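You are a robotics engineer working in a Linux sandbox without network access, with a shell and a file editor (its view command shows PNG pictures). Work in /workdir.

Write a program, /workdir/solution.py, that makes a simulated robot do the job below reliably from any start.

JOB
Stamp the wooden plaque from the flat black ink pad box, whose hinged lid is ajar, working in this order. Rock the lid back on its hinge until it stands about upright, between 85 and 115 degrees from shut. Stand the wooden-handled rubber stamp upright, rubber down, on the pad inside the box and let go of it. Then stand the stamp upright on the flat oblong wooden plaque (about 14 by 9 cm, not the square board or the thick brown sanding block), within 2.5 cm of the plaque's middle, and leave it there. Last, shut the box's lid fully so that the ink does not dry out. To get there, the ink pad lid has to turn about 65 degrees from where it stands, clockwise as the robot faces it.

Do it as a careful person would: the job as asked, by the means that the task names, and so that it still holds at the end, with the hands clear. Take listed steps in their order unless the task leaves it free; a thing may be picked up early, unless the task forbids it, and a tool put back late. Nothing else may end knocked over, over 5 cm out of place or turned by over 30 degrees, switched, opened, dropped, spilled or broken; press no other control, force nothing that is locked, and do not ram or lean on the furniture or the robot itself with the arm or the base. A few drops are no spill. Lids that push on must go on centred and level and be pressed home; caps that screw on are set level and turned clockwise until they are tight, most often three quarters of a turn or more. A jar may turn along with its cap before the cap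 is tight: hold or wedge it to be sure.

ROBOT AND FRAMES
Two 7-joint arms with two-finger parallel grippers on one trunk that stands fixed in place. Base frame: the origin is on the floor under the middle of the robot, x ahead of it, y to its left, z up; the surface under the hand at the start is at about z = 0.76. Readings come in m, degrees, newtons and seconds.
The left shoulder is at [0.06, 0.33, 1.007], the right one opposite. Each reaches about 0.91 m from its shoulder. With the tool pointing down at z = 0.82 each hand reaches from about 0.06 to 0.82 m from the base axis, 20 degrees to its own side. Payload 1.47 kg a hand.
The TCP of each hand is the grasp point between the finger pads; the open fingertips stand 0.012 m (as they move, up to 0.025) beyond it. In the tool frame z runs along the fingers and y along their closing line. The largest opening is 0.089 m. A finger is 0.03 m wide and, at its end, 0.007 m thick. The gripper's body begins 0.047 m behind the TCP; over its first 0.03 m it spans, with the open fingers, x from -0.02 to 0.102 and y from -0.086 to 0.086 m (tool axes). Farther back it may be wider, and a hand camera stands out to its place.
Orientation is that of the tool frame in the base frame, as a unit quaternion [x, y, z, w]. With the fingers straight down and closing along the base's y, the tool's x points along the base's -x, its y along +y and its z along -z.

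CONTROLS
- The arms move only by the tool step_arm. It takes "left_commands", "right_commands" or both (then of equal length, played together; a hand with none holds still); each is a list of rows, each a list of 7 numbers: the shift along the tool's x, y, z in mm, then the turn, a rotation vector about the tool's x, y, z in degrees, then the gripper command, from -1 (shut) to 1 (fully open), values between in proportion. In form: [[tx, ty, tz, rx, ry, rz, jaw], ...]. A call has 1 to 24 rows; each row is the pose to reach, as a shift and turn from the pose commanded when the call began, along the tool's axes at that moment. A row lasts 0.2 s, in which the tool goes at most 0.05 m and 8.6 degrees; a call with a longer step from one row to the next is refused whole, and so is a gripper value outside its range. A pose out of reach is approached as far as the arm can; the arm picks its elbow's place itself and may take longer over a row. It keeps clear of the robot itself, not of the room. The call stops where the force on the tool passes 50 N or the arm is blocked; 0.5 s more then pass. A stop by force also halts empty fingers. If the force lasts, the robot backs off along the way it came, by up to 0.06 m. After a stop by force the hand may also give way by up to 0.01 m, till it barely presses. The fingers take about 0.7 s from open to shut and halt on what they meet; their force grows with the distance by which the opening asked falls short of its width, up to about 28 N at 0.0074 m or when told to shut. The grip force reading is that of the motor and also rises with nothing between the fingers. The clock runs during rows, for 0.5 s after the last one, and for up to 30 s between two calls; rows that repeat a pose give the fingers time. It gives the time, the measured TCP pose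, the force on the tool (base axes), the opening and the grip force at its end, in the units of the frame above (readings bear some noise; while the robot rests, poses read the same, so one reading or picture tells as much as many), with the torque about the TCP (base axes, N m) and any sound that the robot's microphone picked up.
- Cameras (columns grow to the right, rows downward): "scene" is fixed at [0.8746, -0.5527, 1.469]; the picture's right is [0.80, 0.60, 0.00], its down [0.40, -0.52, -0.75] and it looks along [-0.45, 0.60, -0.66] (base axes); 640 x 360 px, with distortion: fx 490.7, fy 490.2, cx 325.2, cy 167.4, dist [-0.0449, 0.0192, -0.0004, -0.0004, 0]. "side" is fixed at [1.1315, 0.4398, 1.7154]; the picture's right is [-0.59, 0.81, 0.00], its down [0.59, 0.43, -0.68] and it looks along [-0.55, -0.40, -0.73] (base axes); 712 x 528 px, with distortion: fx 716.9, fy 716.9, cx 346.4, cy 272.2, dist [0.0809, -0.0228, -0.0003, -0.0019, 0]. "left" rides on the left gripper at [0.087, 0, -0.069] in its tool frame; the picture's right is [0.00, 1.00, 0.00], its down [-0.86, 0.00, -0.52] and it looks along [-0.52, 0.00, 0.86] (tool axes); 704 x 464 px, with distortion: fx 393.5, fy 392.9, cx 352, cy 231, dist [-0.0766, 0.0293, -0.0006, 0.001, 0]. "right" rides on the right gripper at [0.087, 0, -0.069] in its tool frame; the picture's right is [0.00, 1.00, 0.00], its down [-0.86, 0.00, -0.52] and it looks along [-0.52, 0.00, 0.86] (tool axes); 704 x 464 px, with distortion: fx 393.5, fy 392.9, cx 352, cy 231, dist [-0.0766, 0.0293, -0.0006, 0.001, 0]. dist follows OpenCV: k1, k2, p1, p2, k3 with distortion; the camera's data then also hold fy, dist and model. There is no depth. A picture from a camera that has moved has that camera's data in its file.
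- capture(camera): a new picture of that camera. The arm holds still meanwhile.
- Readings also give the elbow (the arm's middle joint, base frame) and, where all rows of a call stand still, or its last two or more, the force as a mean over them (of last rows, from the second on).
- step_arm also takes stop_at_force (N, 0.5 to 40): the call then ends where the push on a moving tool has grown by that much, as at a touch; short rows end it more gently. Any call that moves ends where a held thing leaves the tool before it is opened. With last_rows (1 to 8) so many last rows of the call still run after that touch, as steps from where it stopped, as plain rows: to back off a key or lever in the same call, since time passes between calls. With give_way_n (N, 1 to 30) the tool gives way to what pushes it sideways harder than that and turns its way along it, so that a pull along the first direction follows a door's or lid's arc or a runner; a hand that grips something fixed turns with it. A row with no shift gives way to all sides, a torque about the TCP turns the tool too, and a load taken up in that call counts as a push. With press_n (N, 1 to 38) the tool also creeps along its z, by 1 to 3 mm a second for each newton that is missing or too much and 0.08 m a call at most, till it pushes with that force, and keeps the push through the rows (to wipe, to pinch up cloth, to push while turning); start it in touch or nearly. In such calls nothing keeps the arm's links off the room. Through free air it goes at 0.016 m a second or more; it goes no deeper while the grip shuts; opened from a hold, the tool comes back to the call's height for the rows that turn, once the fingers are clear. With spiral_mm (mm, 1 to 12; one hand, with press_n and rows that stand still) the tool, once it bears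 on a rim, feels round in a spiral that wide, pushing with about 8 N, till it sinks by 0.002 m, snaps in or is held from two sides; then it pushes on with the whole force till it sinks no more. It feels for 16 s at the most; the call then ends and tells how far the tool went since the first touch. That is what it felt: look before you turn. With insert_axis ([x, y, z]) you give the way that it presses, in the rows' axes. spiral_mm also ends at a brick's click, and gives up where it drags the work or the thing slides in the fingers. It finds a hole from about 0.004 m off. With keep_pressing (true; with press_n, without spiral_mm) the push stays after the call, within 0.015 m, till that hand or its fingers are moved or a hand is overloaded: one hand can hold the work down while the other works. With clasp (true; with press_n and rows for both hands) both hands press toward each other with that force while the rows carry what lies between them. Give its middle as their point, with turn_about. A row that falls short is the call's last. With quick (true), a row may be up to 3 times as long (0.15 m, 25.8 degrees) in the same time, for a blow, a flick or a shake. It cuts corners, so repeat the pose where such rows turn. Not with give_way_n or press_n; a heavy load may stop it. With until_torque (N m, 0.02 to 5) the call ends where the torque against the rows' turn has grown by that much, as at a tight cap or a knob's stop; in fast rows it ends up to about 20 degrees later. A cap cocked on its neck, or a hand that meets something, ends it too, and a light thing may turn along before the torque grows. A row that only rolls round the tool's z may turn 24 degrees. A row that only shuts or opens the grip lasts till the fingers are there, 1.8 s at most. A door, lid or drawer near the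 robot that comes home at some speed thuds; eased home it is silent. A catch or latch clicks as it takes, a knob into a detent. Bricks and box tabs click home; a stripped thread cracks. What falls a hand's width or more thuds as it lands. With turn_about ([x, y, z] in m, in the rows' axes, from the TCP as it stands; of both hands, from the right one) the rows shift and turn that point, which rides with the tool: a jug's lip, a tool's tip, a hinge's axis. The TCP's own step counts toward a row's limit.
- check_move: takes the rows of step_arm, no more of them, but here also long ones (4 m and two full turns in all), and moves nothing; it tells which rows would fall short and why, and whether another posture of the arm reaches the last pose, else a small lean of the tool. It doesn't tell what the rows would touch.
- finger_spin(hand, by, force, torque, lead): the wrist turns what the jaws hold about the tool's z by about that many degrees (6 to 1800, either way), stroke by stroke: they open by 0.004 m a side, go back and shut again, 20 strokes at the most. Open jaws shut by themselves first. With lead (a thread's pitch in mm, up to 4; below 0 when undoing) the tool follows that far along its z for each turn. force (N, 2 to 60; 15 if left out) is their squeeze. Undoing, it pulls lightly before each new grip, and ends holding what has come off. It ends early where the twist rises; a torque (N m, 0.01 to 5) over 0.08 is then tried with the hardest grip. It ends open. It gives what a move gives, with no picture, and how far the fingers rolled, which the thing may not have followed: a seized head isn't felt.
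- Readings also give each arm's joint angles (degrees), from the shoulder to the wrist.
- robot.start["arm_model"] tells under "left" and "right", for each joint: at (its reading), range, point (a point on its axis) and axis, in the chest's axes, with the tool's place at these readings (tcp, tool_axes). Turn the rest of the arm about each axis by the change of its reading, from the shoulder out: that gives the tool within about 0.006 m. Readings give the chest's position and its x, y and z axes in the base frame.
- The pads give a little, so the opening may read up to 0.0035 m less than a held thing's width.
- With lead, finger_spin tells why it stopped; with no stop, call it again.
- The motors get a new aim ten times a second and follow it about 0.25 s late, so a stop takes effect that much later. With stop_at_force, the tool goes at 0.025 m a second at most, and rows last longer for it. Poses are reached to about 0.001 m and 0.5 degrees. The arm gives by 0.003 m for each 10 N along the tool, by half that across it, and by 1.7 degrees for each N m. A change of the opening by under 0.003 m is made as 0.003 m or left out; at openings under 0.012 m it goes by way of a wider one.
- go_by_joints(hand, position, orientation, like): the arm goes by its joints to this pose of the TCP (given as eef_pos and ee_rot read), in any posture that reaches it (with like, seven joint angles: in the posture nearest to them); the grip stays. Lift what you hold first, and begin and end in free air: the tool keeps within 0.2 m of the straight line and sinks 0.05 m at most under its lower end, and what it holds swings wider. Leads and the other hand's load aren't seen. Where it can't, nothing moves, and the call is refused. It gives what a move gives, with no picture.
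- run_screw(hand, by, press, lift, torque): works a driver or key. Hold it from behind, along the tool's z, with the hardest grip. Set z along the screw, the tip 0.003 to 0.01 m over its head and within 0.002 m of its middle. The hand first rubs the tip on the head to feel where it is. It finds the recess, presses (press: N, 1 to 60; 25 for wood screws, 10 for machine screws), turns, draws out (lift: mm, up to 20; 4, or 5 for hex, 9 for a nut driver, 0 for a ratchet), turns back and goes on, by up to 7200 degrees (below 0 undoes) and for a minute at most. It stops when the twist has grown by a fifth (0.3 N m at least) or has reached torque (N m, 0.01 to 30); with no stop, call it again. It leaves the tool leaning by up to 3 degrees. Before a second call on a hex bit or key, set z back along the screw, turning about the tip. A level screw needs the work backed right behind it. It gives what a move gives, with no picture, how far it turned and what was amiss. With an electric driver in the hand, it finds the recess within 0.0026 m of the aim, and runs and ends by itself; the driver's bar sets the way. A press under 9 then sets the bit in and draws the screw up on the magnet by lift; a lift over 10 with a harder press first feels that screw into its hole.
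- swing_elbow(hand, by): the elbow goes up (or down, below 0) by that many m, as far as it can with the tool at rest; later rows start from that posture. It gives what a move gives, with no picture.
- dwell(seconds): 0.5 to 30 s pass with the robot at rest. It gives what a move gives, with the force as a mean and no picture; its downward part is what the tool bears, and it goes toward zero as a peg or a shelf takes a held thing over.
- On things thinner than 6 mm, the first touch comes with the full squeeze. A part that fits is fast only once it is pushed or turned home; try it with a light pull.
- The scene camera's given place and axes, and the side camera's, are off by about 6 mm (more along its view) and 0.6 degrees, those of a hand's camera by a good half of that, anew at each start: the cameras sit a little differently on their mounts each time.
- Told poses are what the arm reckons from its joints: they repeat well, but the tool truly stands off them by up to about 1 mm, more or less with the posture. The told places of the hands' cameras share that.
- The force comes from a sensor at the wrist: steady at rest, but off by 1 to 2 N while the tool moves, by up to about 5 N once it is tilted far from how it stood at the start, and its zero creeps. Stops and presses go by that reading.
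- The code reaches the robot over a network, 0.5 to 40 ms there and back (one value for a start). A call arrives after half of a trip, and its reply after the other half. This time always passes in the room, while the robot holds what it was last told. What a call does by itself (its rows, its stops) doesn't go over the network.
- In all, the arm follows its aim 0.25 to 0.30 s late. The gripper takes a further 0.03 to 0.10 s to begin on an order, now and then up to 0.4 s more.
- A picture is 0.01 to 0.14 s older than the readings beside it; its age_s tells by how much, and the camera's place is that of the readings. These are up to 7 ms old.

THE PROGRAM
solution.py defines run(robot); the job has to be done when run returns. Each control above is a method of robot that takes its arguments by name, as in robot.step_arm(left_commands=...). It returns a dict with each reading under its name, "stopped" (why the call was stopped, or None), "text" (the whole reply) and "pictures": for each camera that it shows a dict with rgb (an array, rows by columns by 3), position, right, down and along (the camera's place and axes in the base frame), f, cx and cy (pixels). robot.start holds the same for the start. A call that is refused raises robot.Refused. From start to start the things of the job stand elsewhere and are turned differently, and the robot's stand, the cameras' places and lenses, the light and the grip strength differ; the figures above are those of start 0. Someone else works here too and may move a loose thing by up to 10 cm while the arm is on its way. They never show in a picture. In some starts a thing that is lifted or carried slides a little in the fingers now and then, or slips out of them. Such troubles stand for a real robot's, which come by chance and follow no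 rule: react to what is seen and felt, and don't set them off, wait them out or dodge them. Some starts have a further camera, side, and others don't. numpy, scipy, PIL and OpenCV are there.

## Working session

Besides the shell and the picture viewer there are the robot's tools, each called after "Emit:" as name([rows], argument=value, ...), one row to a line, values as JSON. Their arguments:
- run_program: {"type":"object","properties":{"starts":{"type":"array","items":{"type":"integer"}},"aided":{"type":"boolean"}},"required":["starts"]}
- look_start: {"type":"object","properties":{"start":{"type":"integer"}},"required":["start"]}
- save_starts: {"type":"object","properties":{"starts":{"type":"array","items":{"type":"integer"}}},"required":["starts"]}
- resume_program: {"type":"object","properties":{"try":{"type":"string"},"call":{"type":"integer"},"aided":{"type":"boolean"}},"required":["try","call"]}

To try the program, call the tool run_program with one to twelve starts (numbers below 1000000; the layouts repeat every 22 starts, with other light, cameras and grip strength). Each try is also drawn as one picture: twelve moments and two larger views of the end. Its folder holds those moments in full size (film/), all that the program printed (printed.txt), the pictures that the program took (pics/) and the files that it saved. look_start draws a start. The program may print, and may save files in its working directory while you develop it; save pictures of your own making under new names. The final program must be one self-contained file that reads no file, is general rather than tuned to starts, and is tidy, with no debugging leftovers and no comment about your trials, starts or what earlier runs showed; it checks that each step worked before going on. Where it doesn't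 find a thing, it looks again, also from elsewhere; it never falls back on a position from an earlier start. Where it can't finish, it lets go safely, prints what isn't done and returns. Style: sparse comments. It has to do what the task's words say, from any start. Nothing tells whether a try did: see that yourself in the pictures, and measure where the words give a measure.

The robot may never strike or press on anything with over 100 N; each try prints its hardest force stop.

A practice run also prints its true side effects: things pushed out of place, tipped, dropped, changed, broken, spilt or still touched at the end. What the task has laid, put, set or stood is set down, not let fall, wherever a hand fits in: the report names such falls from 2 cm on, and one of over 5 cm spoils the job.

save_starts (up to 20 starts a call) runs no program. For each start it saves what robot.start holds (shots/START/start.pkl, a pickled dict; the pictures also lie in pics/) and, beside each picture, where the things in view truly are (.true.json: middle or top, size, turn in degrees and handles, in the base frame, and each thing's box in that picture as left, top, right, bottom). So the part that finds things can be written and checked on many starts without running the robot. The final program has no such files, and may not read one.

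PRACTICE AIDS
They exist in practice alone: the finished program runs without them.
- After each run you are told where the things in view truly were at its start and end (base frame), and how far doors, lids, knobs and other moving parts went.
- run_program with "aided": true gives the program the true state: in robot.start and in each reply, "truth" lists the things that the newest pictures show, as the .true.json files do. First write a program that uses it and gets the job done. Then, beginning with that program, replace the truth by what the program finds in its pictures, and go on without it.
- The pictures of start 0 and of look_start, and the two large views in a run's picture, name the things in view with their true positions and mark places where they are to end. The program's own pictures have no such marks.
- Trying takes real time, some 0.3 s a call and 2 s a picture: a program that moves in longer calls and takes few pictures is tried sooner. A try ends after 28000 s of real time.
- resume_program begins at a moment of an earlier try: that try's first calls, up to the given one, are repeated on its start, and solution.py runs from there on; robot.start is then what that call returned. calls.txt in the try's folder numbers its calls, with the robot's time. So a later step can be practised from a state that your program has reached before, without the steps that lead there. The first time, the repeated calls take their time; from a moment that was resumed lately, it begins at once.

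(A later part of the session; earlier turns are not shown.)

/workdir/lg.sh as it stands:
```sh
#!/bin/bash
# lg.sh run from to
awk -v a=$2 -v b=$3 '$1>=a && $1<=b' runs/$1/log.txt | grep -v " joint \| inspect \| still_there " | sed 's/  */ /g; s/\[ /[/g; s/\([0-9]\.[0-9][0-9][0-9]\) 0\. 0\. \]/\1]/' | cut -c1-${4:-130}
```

Emit:
run_program(starts=[131,139,142,143,145,147,148,150], aided=true)

```text
start 131: the program ran to its end; ended at 321 s after 158 calls; force stops 0; side effects: none; picture: runs/012_start131/film.png
truly, at the start (base frame, m): ink pad lid middle [0.543, 0.073, 0.797], turned to 34.8 degrees (shut 0.0, open 180.0); rubber stamp middle [0.515, 0.187, 0.794], turned -90.0 degrees; ink pad middle [0.544, 0.065, 0.767], turned 4.0 degrees; wooden plaque top [0.75, 0.02, 0.774], turned 0.0 degrees; wooden plaque middle [0.75, 0.02, 0.767], turned 0.0 degrees; small wooden block middle [0.7, 0.14, 0.765], turned -12.0 degrees; stir stick middle [0.738, -0.328, 0.761], turned 14.0 degrees; lid middle [0.895, -0.17, 0.832], turned -90.0 degrees; small wooden block middle [0.738, 0.175, 0.765], turned 8.0 degrees; paint brush middle [0.5, -0.45, 0.767], turned 0.0 degrees; small wooden block middle [0.795, 0.135, 0.765], turned 30.0 degrees; chalk paint jar middle [0.895, -0.17, 0.798], turned -90.0 degrees; sanding block middle [0.898, -0.035, 0.775], turned 64.0 degrees; index card middle [0.735, -0.406, 0.76], turned 0.0 degrees; small wooden block middle [0.705, 0.245, 0.765], turned 80.0 degrees; battery candle button middle [0.876, 0.1, 0.778], slid to -0.0 (shut 0.0, open 0.003)
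truly, at the end (base frame, m): ink pad lid middle [0.543, 0.065, 0.777], turned to -0.0 degrees (shut 0.0, open 180.0); rubber stamp middle [0.749, 0.02, 0.808], turned -150.0 degrees; ink pad middle [0.543, 0.066, 0.767], turned 4.0 degrees; wooden plaque top [0.75, 0.02, 0.774], turned 0.0 degrees; adhesive tube cap middle [0.437, 0.647, 0.779], turned -9.0 degrees; square base board middle [0.5, -0.55, 0.766], turned 0.0 degrees; wooden slat middle [0.55, 0.619, 0.773], turned 101.0 degrees; paint brush middle [0.5, -0.45, 0.767], turned 0.0 degrees; craft adhesive tube middle [0.446, 0.709, 0.771], turned -9.0 degrees; candle holder middle [0.699, 0.573, 0.822], turned 0.0 degrees; round glass plate middle [0.701, 0.57, 0.762], turned 0.0 degrees; spring clamp middle [0.732, -0.504, 0.773], turned 21.0 degrees; pencil middle [0.75, -0.63, 0.764], turned 12.0 degrees; index card middle [0.735, -0.406, 0.76], turned 0.0 degrees
truly, parts that move: ink pad lid turns from 0 (shut) to 180 (open) degrees: 34.8 at the start, -0 to 100 on the way, -0 at the end; battery candle button slides from 0 (shut) to 3 (open) mm: -0 at the start, -0 to -0 on the way, -0 at the end
calls 158 pics 33 sim 320 cpu 118 ['66:KNOCKED [0.618, 0.061, 0.802] 21', '66:knocked']

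start 139: the program ran to its end; ended at 458 s after 297 calls; force stops 0; side effects: stamp tipped; picture: runs/012_start139/film.png
truly, at the start (base frame, m): ink pad lid middle [0.756, -0.279, 0.797], turned to 34.8 degrees (shut 0.0, open 180.0); rubber stamp middle [0.648, 0.157, 0.794], turned -90.0 degrees; ink pad middle [0.752, -0.286, 0.767], turned -23.0 degrees; wooden plaque top [0.75, -0.03, 0.774], turned 0.0 degrees; paint brush middle [0.5, -0.5, 0.767], turned 0.0 degrees; small wooden block middle [0.7, 0.09, 0.765], turned -12.0 degrees; square base board middle [0.5, -0.6, 0.766], turned 0.0 degrees; small wooden block middle [0.705, 0.195, 0.765], turned 80.0 degrees; small wooden block middle [0.738, 0.125, 0.765], turned 8.0 degrees; wooden plaque middle [0.75, -0.03, 0.767], turned 0.0 degrees; wooden finial middle [0.79, 0.19, 0.785], turned 0.0 degrees; stir stick middle [0.738, -0.378, 0.761], turned 14.0 degrees; small wooden block middle [0.795, 0.085, 0.765], turned 30.0 degrees; index card middle [0.735, -0.456, 0.76], turned 0.0 degrees
truly, at the end (base frame, m): ink pad lid middle [0.77, -0.243, 0.807], turned to 98.8 degrees (shut 0.0, open 180.0); rubber stamp middle [0.784, 0.042, 0.78], turned -67.0 degrees; ink pad middle [0.752, -0.285, 0.767], turned -23.0 degrees; wooden plaque top [0.75, -0.03, 0.774], turned 0.0 degrees; adhesive tube cap middle [0.437, 0.597, 0.779], turned -9.0 degrees; square base board middle [0.5, -0.6, 0.766], turned 0.0 degrees; paint brush middle [0.5, -0.5, 0.767], turned 0.0 degrees; wooden slat middle [0.55, 0.569, 0.773], turned 101.0 degrees; craft adhesive tube middle [0.446, 0.659, 0.771], turned -9.0 degrees; candle holder middle [0.699, 0.523, 0.822], turned 0.0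 degrees; round glass plate middle [0.701, 0.52, 0.762], turned 0.0 degrees; spring clamp middle [0.732, -0.554, 0.773], turned 21.0 degrees; wooden slat middle [0.721, 0.687, 0.773], turned -5.0 degrees; wooden slat middle [0.735, 0.665, 0.773], turned -5.0 degrees; index card middle [0.735, -0.456, 0.76], turned 0.0 degrees; pencil middle [0.75, -0.68, 0.764], turned 12.0 degrees
truly, parts that move: ink pad lid turns from 0 (shut) to 180 (open) degrees: 34.8 at the start, 34.8 to 98.8 on the way, 98.8 at the end; battery candle button slides from 0 (shut) to 3 (open) mm: -0 at the start, -0 to -0 on the way, -0 at the end
Stopped: no hand reaches the place. Not done: stand the stamp on the plaque; shut the lid; make sure that the stamp still stands on the plaque.
calls 297 pics 67 sim 458 cpu 136 ['97:KNOCKED [0.78, 0.041, 0.781] 108', '97:knocked', '138:the fingers met something on their way to the stamp', '179:the fingers met something on their way to the stamp', '211:the fingers met something on their way to the stamp', '239:no hand reaches the place', '265:no hand reaches the place', '291:no hand reaches the place']

start 142: the program ran to its end; ended at 461 s after 246 calls; force stops 0; side effects: stamp tipped; picture: runs/012_start142/film.png
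truly, at the start (base frame, m): ink pad lid middle [0.53, -0.353, 0.797], turned to 34.8 degrees (shut 0.0, open 180.0); rubber stamp middle [0.588, 0.15, 0.794], turned -90.0 degrees; ink pad middle [0.53, -0.345, 0.767], turned -178.0 degrees; wooden plaque top [0.75, -0.03, 0.774], turned 0.0 degrees; paint brush middle [0.5, -0.5, 0.767], turned 0.0 degrees; square base board middle [0.5, -0.6, 0.766], turned 0.0 degrees; small wooden block middle [0.7, 0.09, 0.765], turned -12.0 degrees; index card middle [0.735, -0.456, 0.76], turned 0.0 degrees; spring clamp middle [0.732, -0.554, 0.773], turned 21.0 degrees; stir stick middle [0.738, -0.378, 0.761], turned 14.0 degrees; wooden plaque middle [0.75, -0.03, 0.767], turned 0.0 degrees; small wooden block middle [0.738, 0.125, 0.765], turned 8.0 degrees; small wooden block middle [0.705, 0.195, 0.765], turned 80.0 degrees; small wooden block middle [0.795, 0.085, 0.765], turned 30.0 degrees; pencil middle [0.75, -0.68, 0.764], turned 12.0 degrees; wooden finial middle [0.79, 0.19, 0.785], turned 0.0 degrees
truly, at the end (base frame, m): ink pad lid middle [0.472, -0.413, 0.807], turned to 102.9 degrees (shut 0.0, open 180.0); rubber stamp middle [0.469, -0.389, 0.809], turned -173.0 degrees; ink pad middle [0.467, -0.366, 0.767], turned -173.0 degrees; wooden plaque top [0.75, -0.03, 0.774], turned 0.0 degrees; adhesive tube cap middle [0.437, 0.597, 0.779], turned -9.0 degrees; square base board middle [0.5, -0.6, 0.766], turned 0.0 degrees; paint brush middle [0.5, -0.5, 0.767], turned 0.0 degrees; wooden slat middle [0.55, 0.569, 0.773], turned 101.0 degrees; craft adhesive tube middle [0.446, 0.659, 0.771], turned -9.0 degrees; candle holder middle [0.699, 0.523, 0.822], turned 0.0 degrees; round glass plate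 middle [0.701, 0.52, 0.762], turned 0.0 degrees; spring clamp middle [0.732, -0.554, 0.773], turned 21.0 degrees; wooden slat middle [0.721, 0.687, 0.773], turned -5.0 degrees; wooden slat middle [0.735, 0.665, 0.773], turned -5.0 degrees; index card middle [0.735, -0.456, 0.76], turned 0.0 degrees; pencil middle [0.75, -0.68, 0.764], turned 12.0 degrees
truly, parts that move: ink pad lid turns from 0 (shut) to 180 (open) degrees: 34.8 at the start, 30.3 to 113.7 on the way, 102.9 at the end; battery candle button slides from 0 (shut) to 3 (open) mm: -0 at the start, -0 to -0 on the way, -0 at the end
Stopped: the fingers met something on their way to the stamp. Not done: ink the stamp; stand the stamp on the plaque; shut the lid; make sure that the stamp still stands on the plaque.
calls 246 pics 40 sim 461 cpu 114 ['29:the ink pad box is no longer where it was', '102:KNOCKED [0.468, -0.396, 0.807] 48', '102:knocked', '146:the fingers met something on their way to the stamp', '165:the fingers met something on their way to the stamp', '184:the fingers met something on their way to the stamp', '203:the fingers met something on their way to the stamp', '222:the fingers met something on their way to the stamp', '241:the fingers met something on their way to the stamp']

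start 143: the program ran to its end; ended at 444 s after 223 calls; force stops 0; side effects: none; picture: runs/012_start143/film.png
truly, at the start (base frame, m): ink pad lid middle [0.445, 0.094, 0.797], turned to 34.8 degrees (shut 0.0, open 180.0); rubber stamp middle [0.632, 0.174, 0.794], turned -90.0 degrees; ink pad middle [0.437, 0.097, 0.767], turned -110.0 degrees; wooden plaque top [0.75, 0.02, 0.774], turned 0.0 degrees; stir stick middle [0.738, -0.328, 0.761], turned 14.0 degrees; wooden plaque middle [0.75, 0.02, 0.767], turned 0.0 degrees; paint brush middle [0.5, -0.45, 0.767], turned 0.0 degrees; index card middle [0.735, -0.406, 0.76], turned 0.0 degrees; lid middle [0.895, -0.17, 0.832], turned -90.0 degrees; small wooden block middle [0.705, 0.245, 0.765], turned 80.0 degrees; chalk paint jar middle [0.895, -0.17, 0.798], turned -90.0 degrees; small wooden block middle [0.7, 0.14, 0.765], turned -12.0 degrees; small wooden block middle [0.738, 0.175, 0.765], turned 8.0 degrees; paint cup middle [0.918, -0.275, 0.78], turned 0.0 degrees; spring clamp middle [0.732, -0.504, 0.773], turned 21.0 degrees; sanding block middle [0.898, -0.035, 0.775], turned 64.0 degrees
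truly, at the end (base frame, m): ink pad lid middle [0.481, 0.145, 0.777], turned to -0.0 degrees (shut 0.0, open 180.0); rubber stamp middle [0.75, 0.023, 0.808], turned -163.0 degrees; ink pad middle [0.482, 0.145, 0.767], turned -110.0 degrees; wooden plaque top [0.75, 0.02, 0.774], turned 0.0 degrees; adhesive tube cap middle [0.437, 0.647, 0.779], turned -9.0 degrees; square base board middle [0.5, -0.55, 0.766], turned 0.0 degrees; wooden slat middle [0.55, 0.619, 0.773], turned 101.0 degrees; paint brush middle [0.5, -0.45, 0.767], turned 0.0 degrees; craft adhesive tube middle [0.446, 0.709, 0.771], turned -9.0 degrees; candle holder middle [0.699, 0.573, 0.822], turned 0.0 degrees; round glass plate middle [0.701, 0.57, 0.762], turned 0.0 degrees; spring clamp middle [0.732, -0.504, 0.773], turned 21.0 degrees; pencil middle [0.75, -0.63, 0.764], turned 12.0 degrees; wooden slat middle [0.735, 0.715, 0.773], turned -5.0 degrees; wooden slat middle [0.721, 0.737, 0.773], turned -5.0 degrees; index card middle [0.735, -0.406, 0.76], turned 0.0 degrees
truly, parts that move: ink pad lid turns from 0 (shut) to 180 (open) degrees: 34.8 at the start, -0 to 102.1 on the way, -0 at the end; battery candle button slides from 0 (shut) to 3 (open) mm: -0 at the start, -0 to -0 on the way, -0 at the end
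calls 223 pics 47 sim 444 cpu 135 ['27:the ink pad box is no longer where it was', '60:the lid does not stand upright', '148:KNOCKED [0.492, 0.237, 0.794] 0', '148:knocked']

start 145: the program ran to its end; ended at 453 s after 239 calls; force stops 0; side effects: none; picture: runs/012_start145/film.png
truly, at the start (base frame, m): ink pad lid middle [0.484, -0.396, 0.797], turned to 34.8 degrees (shut 0.0, open 180.0); rubber stamp middle [0.569, 0.114, 0.794], turned -90.0 degrees; ink pad middle [0.477, -0.399, 0.767], turned -66.0 degrees; wooden plaque top [0.7, -0.08, 0.774], turned 0.0 degrees; paint brush middle [0.45, -0.55, 0.767], turned 0.0 degrees; small wooden block middle [0.65, 0.04, 0.765], turned -12.0 degrees; wooden plaque middle [0.7, -0.08, 0.767], turned 0.0 degrees; small wooden block middle [0.688, 0.075, 0.765], turned 8.0 degrees; square base board middle [0.45, -0.65, 0.766], turned 0.0 degrees; small wooden block middle [0.655, 0.145, 0.765], turned 80.0 degrees; small wooden block middle [0.745, 0.035, 0.765], turned 30.0 degrees; wooden finial middle [0.74, 0.14, 0.785], turned 0.0 degrees; stir stick middle [0.688, -0.428, 0.761], turned 14.0 degrees; index card middle [0.685, -0.506, 0.76], turned 0.0 degrees; battery candle button middle [0.826, 0.0, 0.778], slid to -0.0 (shut 0.0, open 0.003); spring clamp middle [0.682, -0.604, 0.773], turned 21.0 degrees
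truly, at the end (base frame, m): ink pad lid middle [0.479, -0.397, 0.777], turned to -0.0 degrees (shut 0.0, open 180.0); rubber stamp middle [0.702, -0.08, 0.808], turned -14.0 degrees; ink pad middle [0.48, -0.397, 0.767], turned -65.0 degrees; wooden plaque top [0.7, -0.08, 0.774], turned 0.0 degrees; adhesive tube cap middle [0.387, 0.547, 0.779], turned -9.0 degrees; paint brush middle [0.45, -0.55, 0.767], turned 0.0 degrees; wooden slat middle [0.5, 0.519, 0.773], turned 101.0 degrees; craft adhesive tube middle [0.396, 0.609, 0.771], turned -9.0 degrees; square base board middle [0.45, -0.65, 0.766], turned 0.0 degrees; candle holder middle [0.649, 0.473, 0.822], turned 0.0 degrees; round glass plate middle [0.651, 0.47, 0.762], turned 0.0 degrees; wooden slat middle [0.671, 0.637, 0.773], turned -5.0 degrees; spring clamp middle [0.682, -0.604, 0.773], turned 21.0 degrees; wooden slat middle [0.685, 0.615, 0.773], turned -5.0 degrees; index card middle [0.685, -0.506, 0.76], turned 0.0 degrees; stir stick middle [0.688, -0.428, 0.761], turned 14.0 degrees
truly, parts that move: ink pad lid turns from 0 (shut) to 180 (open) degrees: 34.8 at the start, -0 to 95.8 on the way, -0 at the end; battery candle button slides from 0 (shut) to 3 (open) mm: -0 at the start, -0 to -0 on the way, -0 at the end
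calls 239 pics 50 sim 453 cpu 136 ['63:KNOCKED [0.462, -0.362, 0.808] 0', '63:knocked', '121:the stamp is not held by its knob']

start 147: the program ran to its end; ended at 894 s after 465 calls; force stops 0; side effects: none; picture: runs/012_start147/film.png
truly, at the start (base frame, m): ink pad lid middle [0.509, 0.092, 0.797], turned to 34.8 degrees (shut 0.0, open 180.0); rubber stamp middle [0.663, 0.17, 0.794], turned -90.0 degrees; ink pad middle [0.517, 0.089, 0.767], turned 74.0 degrees; wooden plaque top [0.8, 0.02, 0.774], turned 0.0 degrees; wooden plaque middle [0.8, 0.02, 0.767], turned 0.0 degrees; small wooden block middle [0.75, 0.14, 0.765], turned -12.0 degrees; wooden slat middle [0.6, 0.619, 0.773], turned 101.0 degrees; candle holder middle [0.749, 0.573, 0.822], turned 0.0 degrees; stir stick middle [0.788, -0.328, 0.761], turned 14.0 degrees; adhesive tube cap middle [0.487, 0.647, 0.779], turned -9.0 degrees; small wooden block middle [0.755, 0.245, 0.765], turned 80.0 degrees; paint brush middle [0.55, -0.45, 0.767], turned 0.0 degrees; small wooden block middle [0.788, 0.175, 0.765], turned 8.0 degrees; lid middle [0.945, -0.17, 0.832], turned -90.0 degrees; small wooden block middle [0.845, 0.135, 0.765], turned 30.0 degrees; round glass plate middle [0.751, 0.57, 0.762], turned 0.0 degrees
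truly, at the end (base frame, m): ink pad lid middle [0.453, 0.108, 0.796], turned to 132.3 degrees (shut 0.0, open 180.0); rubber stamp middle [0.515, 0.09, 0.808], turned -107.0 degrees; ink pad middle [0.514, 0.09, 0.767], turned 74.0 degrees; wooden plaque top [0.8, 0.02, 0.774], turned 0.0 degrees; adhesive tube cap middle [0.487, 0.647, 0.779], turned -9.0 degrees; square base board middle [0.55, -0.55, 0.766], turned 0.0 degrees; paint brush middle [0.55, -0.45, 0.767], turned 0.0 degrees; wooden slat middle [0.6, 0.619, 0.773], turned 101.0 degrees; craft adhesive tube middle [0.496, 0.709, 0.771], turned -9.0 degrees; candle holder middle [0.749, 0.573, 0.822], turned 0.0 degrees; round glass plate middle [0.751, 0.57, 0.762], turned 0.0 degrees; spring clamp middle [0.782, -0.504, 0.773], turned 21.0 degrees
truly, parts that move: ink pad lid turns from 0 (shut) to 180 (open) degrees: 34.8 at the start, 34.8 to 132.3 on the way, 132.3 at the end; battery candle button slides from 0 (shut) to 3 (open) mm: -0 at the start, -0 to -0 on the way, -0 at the end; glue gun stand turns from 0 (shut) to 120 (open) degrees: -0 at the start, -0 to -0 on the way, -0 at the end
Stopped: the ink pad box was not found. Not done: ink the stamp; stand the stamp on the plaque; shut the lid; make sure that the stamp still stands on the plaque.
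calls 465 pics 111 sim 894 cpu 354 ['65:KNOCKED [0.503, 0.092, 0.801] 67', '65:knocked', '96:the stamp is no longer where it was', '131:the fingers met something on their way to the stamp', '165:the fingers met something on their way to the stamp', '191:no hand reaches the place', '461:the ink pad box was not found']

start 148: the program ran to its end; ended at 452 s after 240 calls; force stops 0; side effects: none; picture: runs/012_start148/film.png
truly, at the start (base frame, m): ink pad lid middle [0.627, -0.028, 0.797], turned to 34.8 degrees (shut 0.0, open 180.0); rubber stamp middle [0.667, 0.184, 0.794], turned -90.0 degrees; ink pad middle [0.626, -0.02, 0.767], turned -173.0 degrees; wooden plaque top [0.8, 0.02, 0.774], turned 0.0 degrees; small wooden block middle [0.755, 0.245, 0.765], turned 80.0 degrees; small wooden block middle [0.75, 0.14, 0.765], turned -12.0 degrees; paint brush middle [0.55, -0.45, 0.767], turned 0.0 degrees; small wooden block middle [0.788, 0.175, 0.765], turned 8.0 degrees; wooden finial middle [0.84, 0.24, 0.785], turned 0.0 degrees
truly, at the end (base frame, m): ink pad lid middle [0.626, -0.02, 0.777], turned to -0.0 degrees (shut 0.0, open 180.0); rubber stamp middle [0.801, 0.022, 0.808], turned -150.0 degrees; ink pad middle [0.626, -0.021, 0.767], turned -173.0 degrees; wooden plaque top [0.801, 0.022, 0.774], turned 0.0 degrees; adhesive tube cap middle [0.487, 0.647, 0.779], turned -9.0 degrees; square base board middle [0.55, -0.55, 0.766], turned 0.0 degrees; paint brush middle [0.55, -0.45, 0.767], turned 0.0 degrees; wooden slat middle [0.6, 0.619, 0.773], turned 101.0 degrees; craft adhesive tube middle [0.496, 0.709, 0.771], turned -9.0 degrees; candle holder middle [0.749, 0.573, 0.822], turned 0.0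 degrees; round glass plate middle [0.751, 0.57, 0.762], turned 0.0 degrees; spring clamp middle [0.782, -0.504, 0.773], turned 21.0 degrees; pencil middle [0.8, -0.63, 0.764], turned 12.0 degrees
truly, parts that move: ink pad lid turns from 0 (shut) to 180 (open) degrees: 34.8 at the start, -0 to 98.8 on the way, -0 at the end; battery candle button slides from 0 (shut) to 3 (open) mm: -0 at the start, -0 to -0 on the way, -0 at the end
calls 240 pics 52 sim 452 cpu 164 ['71:the stamp does not stand in the middle of the ink pad box', '128:KNOCKED [0.735, -0.001, 0.808] 0', '128:knocked', '159:the stamp is not held by its knob']

start 150: the program ran to its end; ended at 461 s after 249 calls; force stops 0; side effects: none; picture: runs/012_start150/film.png
truly, at the start (base frame, m): ink pad lid middle [0.451, -0.184, 0.797], turned to 34.8 degrees (shut 0.0, open 180.0); rubber stamp middle [0.49, 0.12, 0.794], turned -90.0 degrees; ink pad middle [0.445, -0.18, 0.767], turned -127.0 degrees; wooden plaque top [0.75, -0.03, 0.774], turned 0.0 degrees; paint brush middle [0.5, -0.5, 0.767], turned 0.0 degrees; small wooden block middle [0.7, 0.09, 0.765], turned -12.0 degrees; small wooden block middle [0.705, 0.195, 0.765], turned 80.0 degrees; small wooden block middle [0.738, 0.125, 0.765], turned 8.0 degrees; wooden plaque middle [0.75, -0.03, 0.767], turned 0.0 degrees; stir stick middle [0.738, -0.378, 0.761], turned 14.0 degrees; square base board middle [0.5, -0.6, 0.766], turned 0.0 degrees; small wooden block middle [0.795, 0.085, 0.765], turned 30.0 degrees; index card middle [0.735, -0.456, 0.76], turned 0.0 degrees; wooden finial middle [0.79, 0.19, 0.785], turned 0.0 degrees; spring clamp middle [0.732, -0.554, 0.773], turned 21.0 degrees
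truly, at the end (base frame, m): ink pad lid middle [0.502, -0.247, 0.777], turned to -0.0 degrees (shut 0.0, open 180.0); rubber stamp middle [0.749, -0.031, 0.808], turned -135.0 degrees; ink pad middle [0.503, -0.248, 0.767], turned -126.0 degrees; wooden plaque top [0.75, -0.03, 0.774], turned 0.0 degrees; adhesive tube cap middle [0.437, 0.597, 0.779], turned -9.0 degrees; square base board middle [0.5, -0.6, 0.766], turned 0.0 degrees; paint brush middle [0.5, -0.5, 0.767], turned 0.0 degrees; wooden slat middle [0.55, 0.569, 0.773], turned 101.0 degrees; craft adhesive tube middle [0.446, 0.659, 0.771], turned -9.0 degrees; candle holder middle [0.699, 0.523, 0.822], turned 0.0 degrees; round glass plate middle [0.701, 0.52, 0.762], turned 0.0 degrees; spring clamp middle [0.732, -0.554, 0.773], turned 21.0 degrees; wooden slat middle [0.721, 0.687, 0.773], turned -5.0 degrees; wooden slat middle [0.735, 0.665, 0.773], turned -5.0 degrees; index card middle [0.735, -0.456, 0.76], turned 0.0 degrees; pencil middle [0.75, -0.68, 0.764], turned 12.0 degrees
truly, parts that move: ink pad lid turns from 0 (shut) to 180 (open) degrees: 34.8 at the start, -0 to 99.4 on the way, -0 at the end; battery candle button slides from 0 (shut) to 3 (open) mm: -0 at the start, -0 to -0 on the way, -0 at the end
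calls 249 pics 52 sim 461 cpu 126 ['25:the ink pad box is no longer where it was', '80:KNOCKED [0.474, -0.158, 0.775] 93', '80:knocked']
```

```bash
cd /workdir && f(){ ./lg.sh $1 $2 $3 135 | grep -v " pic \|->\|matches\|open_lid\|clear_hands\|locate"; }; f 012_start139 104 140; echo; f 012_start142 125 165; echo; f 012_start147 75 200 | grep -v "agree\|check\|REFUSED"
```

```text
111 223 agree 0.21 Stamp[0.749 -0.03 0.76 143.838 5.077 3.531]~76mm,tilt 6/108
122 254 agree 0.99 Box[0.751 -0.287 0.76 246.948 98.806]~3mm
122 254 move_aside Stamp[0.756 0.018 0.795 138.589 108.815 1.094]~4mm,tilt 109/108 Plaque[0.747 -0.028 0.76 0.211]~4mm
122 254 survey
131 262 pick_up Stamp[0.756 0.018 0.795 138.589 108.815 1.094]~4mm,tilt 109/108 .
137 271 agree 0.65 Stamp[0.758 0.015 0.795 141.655 108.815 1.094]~3mm,tilt 109/108
138 274 stopped stopped in row 12 (right hand): the force on the tool changed by as mu [0.783 0.053 0.818]
138 274 !! Setback the fingers met something on their way to the stamp

125 286 LID 113.7 99.7
125 286 TILT 48 35 [0.467, -0.389, 0.81]
132 298 agree 0.97 Box[0.464 -0.366 0.76 96.791 98.845]~3mm
132 298 stand_stamp_on Box
136 300 agree 0.31 Stamp[0.465 -0.364 0.76 25.128 5.161 0.343]~27mm,tilt 5/35
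139 305 pick_up Stamp[0.463 -0.369 0.782 6.699 35.016 0.502]~1mm,tilt 35/35 .
145 319 agree 0.65 Stamp[0.463 -0.369 0.782 6.571 35.016 0.502]~1mm,tilt 35/35
146 321 stopped stopped in row 9 (right hand): the force on the tool changed by as muc [0.468 -0.407 0.867]
146 321 !! Setback the fingers met something on their way to the stamp
155 334 agree 0.97 Box[0.463 -0.366 0.76 96.703 98.64 ]~4mm
155 334 stand_stamp_on Box
158 335 agree 0.82 Stamp[0.461 -0.37 0.784 7.002 34.699 0.889]~3mm,tilt 35/35
158 335 pick_up Stamp[0.461 -0.37 0.784 7.002 34.699 0.889]~3mm,tilt 35/35 .
164 345 agree 0.70 Stamp[0.463 -0.369 0.782 6.122 34.699 0.889]~1mm,tilt 35/35
165 348 stopped stopped in row 10 (right hand): the force on the tool changed by as mu [0.468 -0.408 0.867]
165 348 !! Setback the fingers met something on their way to the stamp

 79 192 move_aside Stamp[0.533 0.083 0.788 253.628 67.319 -0.09 ]~1mm,tilt 67/67 Box[0.515 0.088 0.76 343.483 99.899]~3mm
 79 192 survey
 89 202 pick_up Stamp[0.533 0.083 0.788 253.628 67.319 -0.09 ]~1mm,tilt 67/67 .
 96 215 !! Setback the stamp is no longer where it was
102 224 stand_stamp_on Box
109 237 by joints right
112 237 move_aside Stamp[0.531 0.084 0.788 253.119 66.242 0.829]~2mm,tilt 66/67 Box[0.513 0.09 0.76 343.475 99.282]~1mm
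112 237 survey
121 247 pick_up Stamp[0.531 0.084 0.788 253.119 66.242 0.829]~2mm,tilt 66/67 .
131 263 stopped stopped in row 6 (right hand): the force on the tool changed by as muc [0.475 0.102 0.867]
131 263 !! Setback the fingers met something on their way to the stamp
138 272 stand_stamp_on Box
145 282 by joints right
148 283 move_aside Stamp[0.531 0.085 0.788 253.263 66.969 0.714]~2mm,tilt 67/68 Box[0.513 0.09 0.76 343.488 99.439]~1mm
148 283 survey
157 293 pick_up Stamp[0.531 0.085 0.788 253.263 66.969 0.714]~2mm,tilt 67/68 .
165 306 LID 100.1 102.3
165 308 stopped stopped in row 6 (right hand): the force on the tool changed by as muc [0.476 0.101 0.867]
165 308 !! Setback the fingers met something on their way to the stamp
172 318 stand_stamp_on Box
179 328 by joints right
182 328 move_aside Stamp[0.531 0.085 0.788 253.262 69.201 0.81 ]~2mm,tilt 69/70 Box[0.513 0.09 0.76 343.508 101.892]~1mm
182 328 survey
191 339 pick_up Stamp[0.531 0.085 0.788 253.262 69.201 0.81 ]~2mm,tilt 69/70 .
191 339 !! Setback no hand reaches the place
199 349 stand_stamp_on Box
```

```bash
cd /workdir; ls; cat build.sh; wc -l dev/*; cat dev/a_head.py dev/b_things.py
```

```text
__pycache__
a.txt
b.txt
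build.sh
crop.py
dev
dev_bak1
ed.py
ev1.py
ev10.py
ev11.py
ev12.py
ev13.py
ev14.py
ev15.py
ev2.py
ev3.py
ev4.py
ev5.py
ev6.py
ev7.py
ev8.py
ev9.py
ffit.py
fz.py
lg.sh
lib.py
m.png
m2.png
mkposes.py
mkset.py
mont.py
opt.py
ov.py
pics
poses.pkl
rp1.py
rp2.py
rp3.py
runs
set.pkl
shots
shw.py
solution.py
sp.py
start0
tab.py
#!/bin/bash
cd /workdir; cat dev/a_head.py dev/b_things.py dev/c_motion.py dev/d_plans.py dev/v_view.py dev/w_fit.py dev/x_job.py > solution.py
for f in "$@"; do cat dev/$f.py >> solution.py; done
python -m py_compile solution.py && wc -l solution.py; python -m pyflakes solution.py 2>/dev/null
   63 dev/a_head.py
  162 dev/b_things.py
   48 dev/base.py
  194 dev/c_motion.py
    5 dev/cam.py
  179 dev/d_plans.py
   28 dev/e1.py
   23 dev/e2.py
   70 dev/e3.py
   87 dev/e4.py
   19 dev/old_slid.py
  144 dev/v_view.py
  223 dev/w_fit.py
  317 dev/x_job.py
   28 dev/z_topple.py
  101 dev/z_trace.py
 1691 total
"""Open the ink pad, ink the stamp on it, stand the stamp on the plaque and shut the pad."""
import functools
import itertools

import cv2
import numpy as np
from scipy.spatial.transform import Rotation

UP = np.array([0.0, 0.0, 1.0])
DEG = np.pi / 180
TABLE = 0.76
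WORKSPACE = np.array([[0.33, -0.6], [0.93, 0.6]])


class GiveUp(Exception):
    """The job cannot be finished."""


class Setback(Exception):
    """A step went wrong; look again and retry."""


def unit(v):
    return np.asarray(v, float) / np.linalg.norm(v)


def heading(angle):
    return np.array([np.cos(angle), np.sin(angle), 0.0])


def bearing(v):
    return np.arctan2(v[1], v[0])


def turn(vector):
    return cv2.Rodrigues(np.asarray(vector, float))[0]


def turn_vector(matrix):
    return Rotation.from_matrix(matrix).as_rotvec()


def wrap(angle, period=2 * np.pi):
    return (angle + period / 2) % period - period / 2


def apart(a, b):
    return np.hypot(a[0] - b[0], a[1] - b[1])


def at_height(point, z):
    return np.array([point[0], point[1], z])


def lattice(*axes):
    return np.array(list(itertools.product(*axes)), float)


def tool_axes(yaw, lean=0.0, side=0.0):
    """Fingers down, camera toward yaw; lean tips the fingers that way, side to its left."""
    return turn(UP * yaw) @ turn([side, 0, 0]) @ turn([0, -lean, 0]) @ np.diag([1.0, -1.0, -1.0])


# ---------------------------------------------------------------- things

CORNERS = lattice((-1, 1), (-1, 1), (-1, 1))
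ALL_ROUND = np.arange(0, 360, 15) * DEG


def rings(profile, count=20):
    angles = np.arange(count) * 2 * np.pi / count
    return np.array([(r * np.cos(a), r * np.sin(a), z) for z, r in profile for a in angles])


def slab(x, y, heights, bevel=0.0013):
    return np.vstack([lattice((-x, x), (bevel - y, y - bevel), heights),
                      lattice((bevel - x, x - bevel), (-y, y), heights)])


class Thing:
    """A shape of convex parts; q holds x, y, z of its foot, its yaw, and what else can vary."""
    GROUPS, SEAMS = (0, 0, 0), []
    stamp_tip = (0, 0)

    def __init__(self, q):
        self.q = np.array(q, float)
        self.foot, self.yaw = self.q[:3], self.q[3]
        self.axes = turn(UP * self.yaw)

    def parts(self):
        return [middle + (CORNERS * half) @ axes.T for middle, axes, half in self.blocks()]

    def middle(self):
        return self.cores.mean(axis=0)

    def moved(self, shift):
        return type(self)([*(self.foot + shift), *self.q[3:]])

    def gap_to(self, other):
        """The farthest that a vertex lies from the other's nearest one."""
        mine, theirs = np.vstack(self.parts()), np.vstack(other.parts())
        return np.linalg.norm(mine[:, None] - theirs, axis=2).min(axis=1).max()

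    def settled(self, others):
        return self


class Box(Thing):
    """Yaw points from the hinge to the front; q[4] is the lid's angle."""
    name, shade, grain, trust_in_tone = "ink pad box", "dark", 0.006, 0.3
    HALF, RIM, PAD = (0.0357, 0.0547), 0.0115, 0.014
    HINGE, LID, THICK, HOLLOW = 0.0365, 0.0725, 0.006, 0.004
    SPREAD, LIKELY, SURE = (0.02, 0.02, 0, 0.3, 0.4), 0.72, 0.85

    def __init__(self, q):
        super().__init__(q)
        self.angle = self.q[4] = max(0, self.q[4])
        self.front, self.side, _ = self.axes.T
        self.pivot = self.foot - self.HINGE * self.front + self.RIM * UP
        self.top = self.foot + self.PAD * UP
        self.stamp_yaws = self.yaw + np.array([90, -90, 75, 105, -75, -105, 60, 120, -60, -120]) * DEG

    @classmethod
    def shapes(cls):
        return [cls([0, 0, TABLE, *q]) for q in lattice(range(0, 360, 15), (0, 35, 65, 100, 135)) * DEG]

    def lid_axes(self, angle):
        c, s = np.cos(angle), np.sin(angle)
        return np.column_stack([c * self.front + s * UP, self.side, c * UP - s * self.front])

    def blocks(self):
        axes = self.lid_axes(self.angle)
        return [(self.foot + UP * self.RIM / 2, self.axes, np.array([*self.HALF, self.RIM / 2])),
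                (self.pivot + axes @ [self.HINGE, 0, self.THICK - 0.0023], axes, np.array([*self.HALF, 0.0023]))]

    def parts(self):
        base, lid = super().parts()
        return [base, lid, np.vstack([base[[1, 3]] + 0.002 * self.front, base[[1, 3]], lid[:4]])]

    def bears(self, stamp):
        forth, aside, _ = np.abs((stamp.foot - self.top) @ self.axes)
        return stamp.tilt < 6 * DEG and forth < 0.012 and aside < 0.018

    def cores(self):
        return np.array([middle + s * self.side for middle, _, _ in self.blocks() for s in (-0.04, 0.04)])


class Plaque(Thing):
    name, shade, grain, trust_in_tone = "plaque", "wood", 0.006, 0.3
    HALF, HEIGHT = (0.069, 0.0443), 0.014
    SPREAD, LIKELY, SURE = (0.02, 0.02, 0, 0.3), 0.74, 0.85

    def __init__(self, q):
        super().__init__(q)
        self.top = self.foot + UP * self.HEIGHT
        self.stamp_yaws = self.yaw + ALL_ROUND

    @classmethod
    def shapes(cls):
        return [cls([0, 0, TABLE, yaw * DEG]) for yaw in range(0, 180, 10)]

    def blocks(self):
        return [(self.top - 0.006 * UP, self.axes, np.array([*self.HALF, 0.006]))]

    def bears(self, stamp):
        return stamp.tilt < 6 * DEG and apart(stamp.foot, self.top) < 0.017

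    def cores(self):
        return self.top + lattice((-0.045, 0.045), (-0.025, 0.025), (0,)) @ self.axes.T


class Spot:
    """A bare place on the table, for the stamp tipped by so much and turned to one of the yaws."""

    def __init__(self, place, tip=(0, 0), yaws=ALL_ROUND):
        self.top, self.stamp_tip, self.stamp_yaws = at_height(place, TABLE), tip, yaws


class Stamp(Thing):
    """Yaw runs along the block; q[4:6] tips it about its own long and short axis."""
    name, shade, grain, trust_in_tone = "stamp", "wood", 0.003, 1.0
    KNOB_AT, KNOB_WIDTH = 0.058, 0.027
    SPREAD, LIKELY, SURE = (0.02, 0.02, 0.004, 0.4, 0.1, 0.1), 0.63, 0.74
    GROUPS = (0, 0, 0, 0, 1)
    SHAPE = [slab(0.0299, 0.0156, (0.0033, 0.0202)), slab(0.0297, 0.0154, (0.0202,)), slab(0.028, 0.0143, (0, 0.0033)),
             rings([(0.0202, 0.0089), (0.039, 0.0066)]),
             rings([(0.039, 0.0066), (0.057, 0.0137), (0.0615, 0.0134), (0.0667, 0.0102), (0.0676, 0.0055)])]
    SEAMS = np.flatnonzero(np.vstack(SHAPE)[:, 2] == 0.039)

    def __init__(self, q):
        super().__init__(q)
        self.axes = self.axes @ turn([*self.q[4:6], 0])
        self.knob = self.foot + self.KNOB_AT * self.axes[:, 2]
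        self.tilt = np.arccos(np.clip(self.axes[2, 2], -1, 1))

    @classmethod
    def shapes(cls):
        standing = [cls([0, 0, TABLE + z, yaw * DEG, 0, 0]) for z in (0, Box.PAD) for yaw in range(0, 180, 20)]
        tips = [(25, 0), (50, 0), (72, 0), (93, 0), (114, 0), (0, 28), (0, 56), (0, 85), (0, 114)]
        tipped = [cls([0, 0, 0, *np.radians([yaw, *tip])]) for tip in tips for yaw in range(0, 360, 20)]
        return standing + [s.moved(UP * (TABLE + 0.006 - np.vstack(s.parts())[:, 2].min())) for s in tipped]

    def settled(self, others):
        """Without the noise in height and tilt, where it clearly stands flat on something."""
        if self.tilt > 6 * DEG:
            return self
        over = any(apart(self.foot, other.foot) < 0.07 for other in others if not isinstance(other, Stamp))
        level = Box.PAD if self.foot[2] > TABLE + (0.006 if over else 0.011) else 0
        return Stamp([*self.foot[:2], TABLE + level, self.yaw, 0, 0])

    def parts(self):
        return [self.foot + part @ self.axes.T for part in self.SHAPE]

    def blocks(self):
        return [(self.foot + height * self.axes[:, 2], self.axes, np.array(half)) for height, half in (
            (0.01, (0.03, 0.016, 0.01)), (0.032, (0.008, 0.008, 0.012)), (0.056, (0.013, 0.013, 0.012)))]

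    def cores(self):
        return self.foot + np.array([[-0.021, 0, 0.015], [0.021, 0, 0.015], [0, 0, 0.056]]) @ self.axes.T
```

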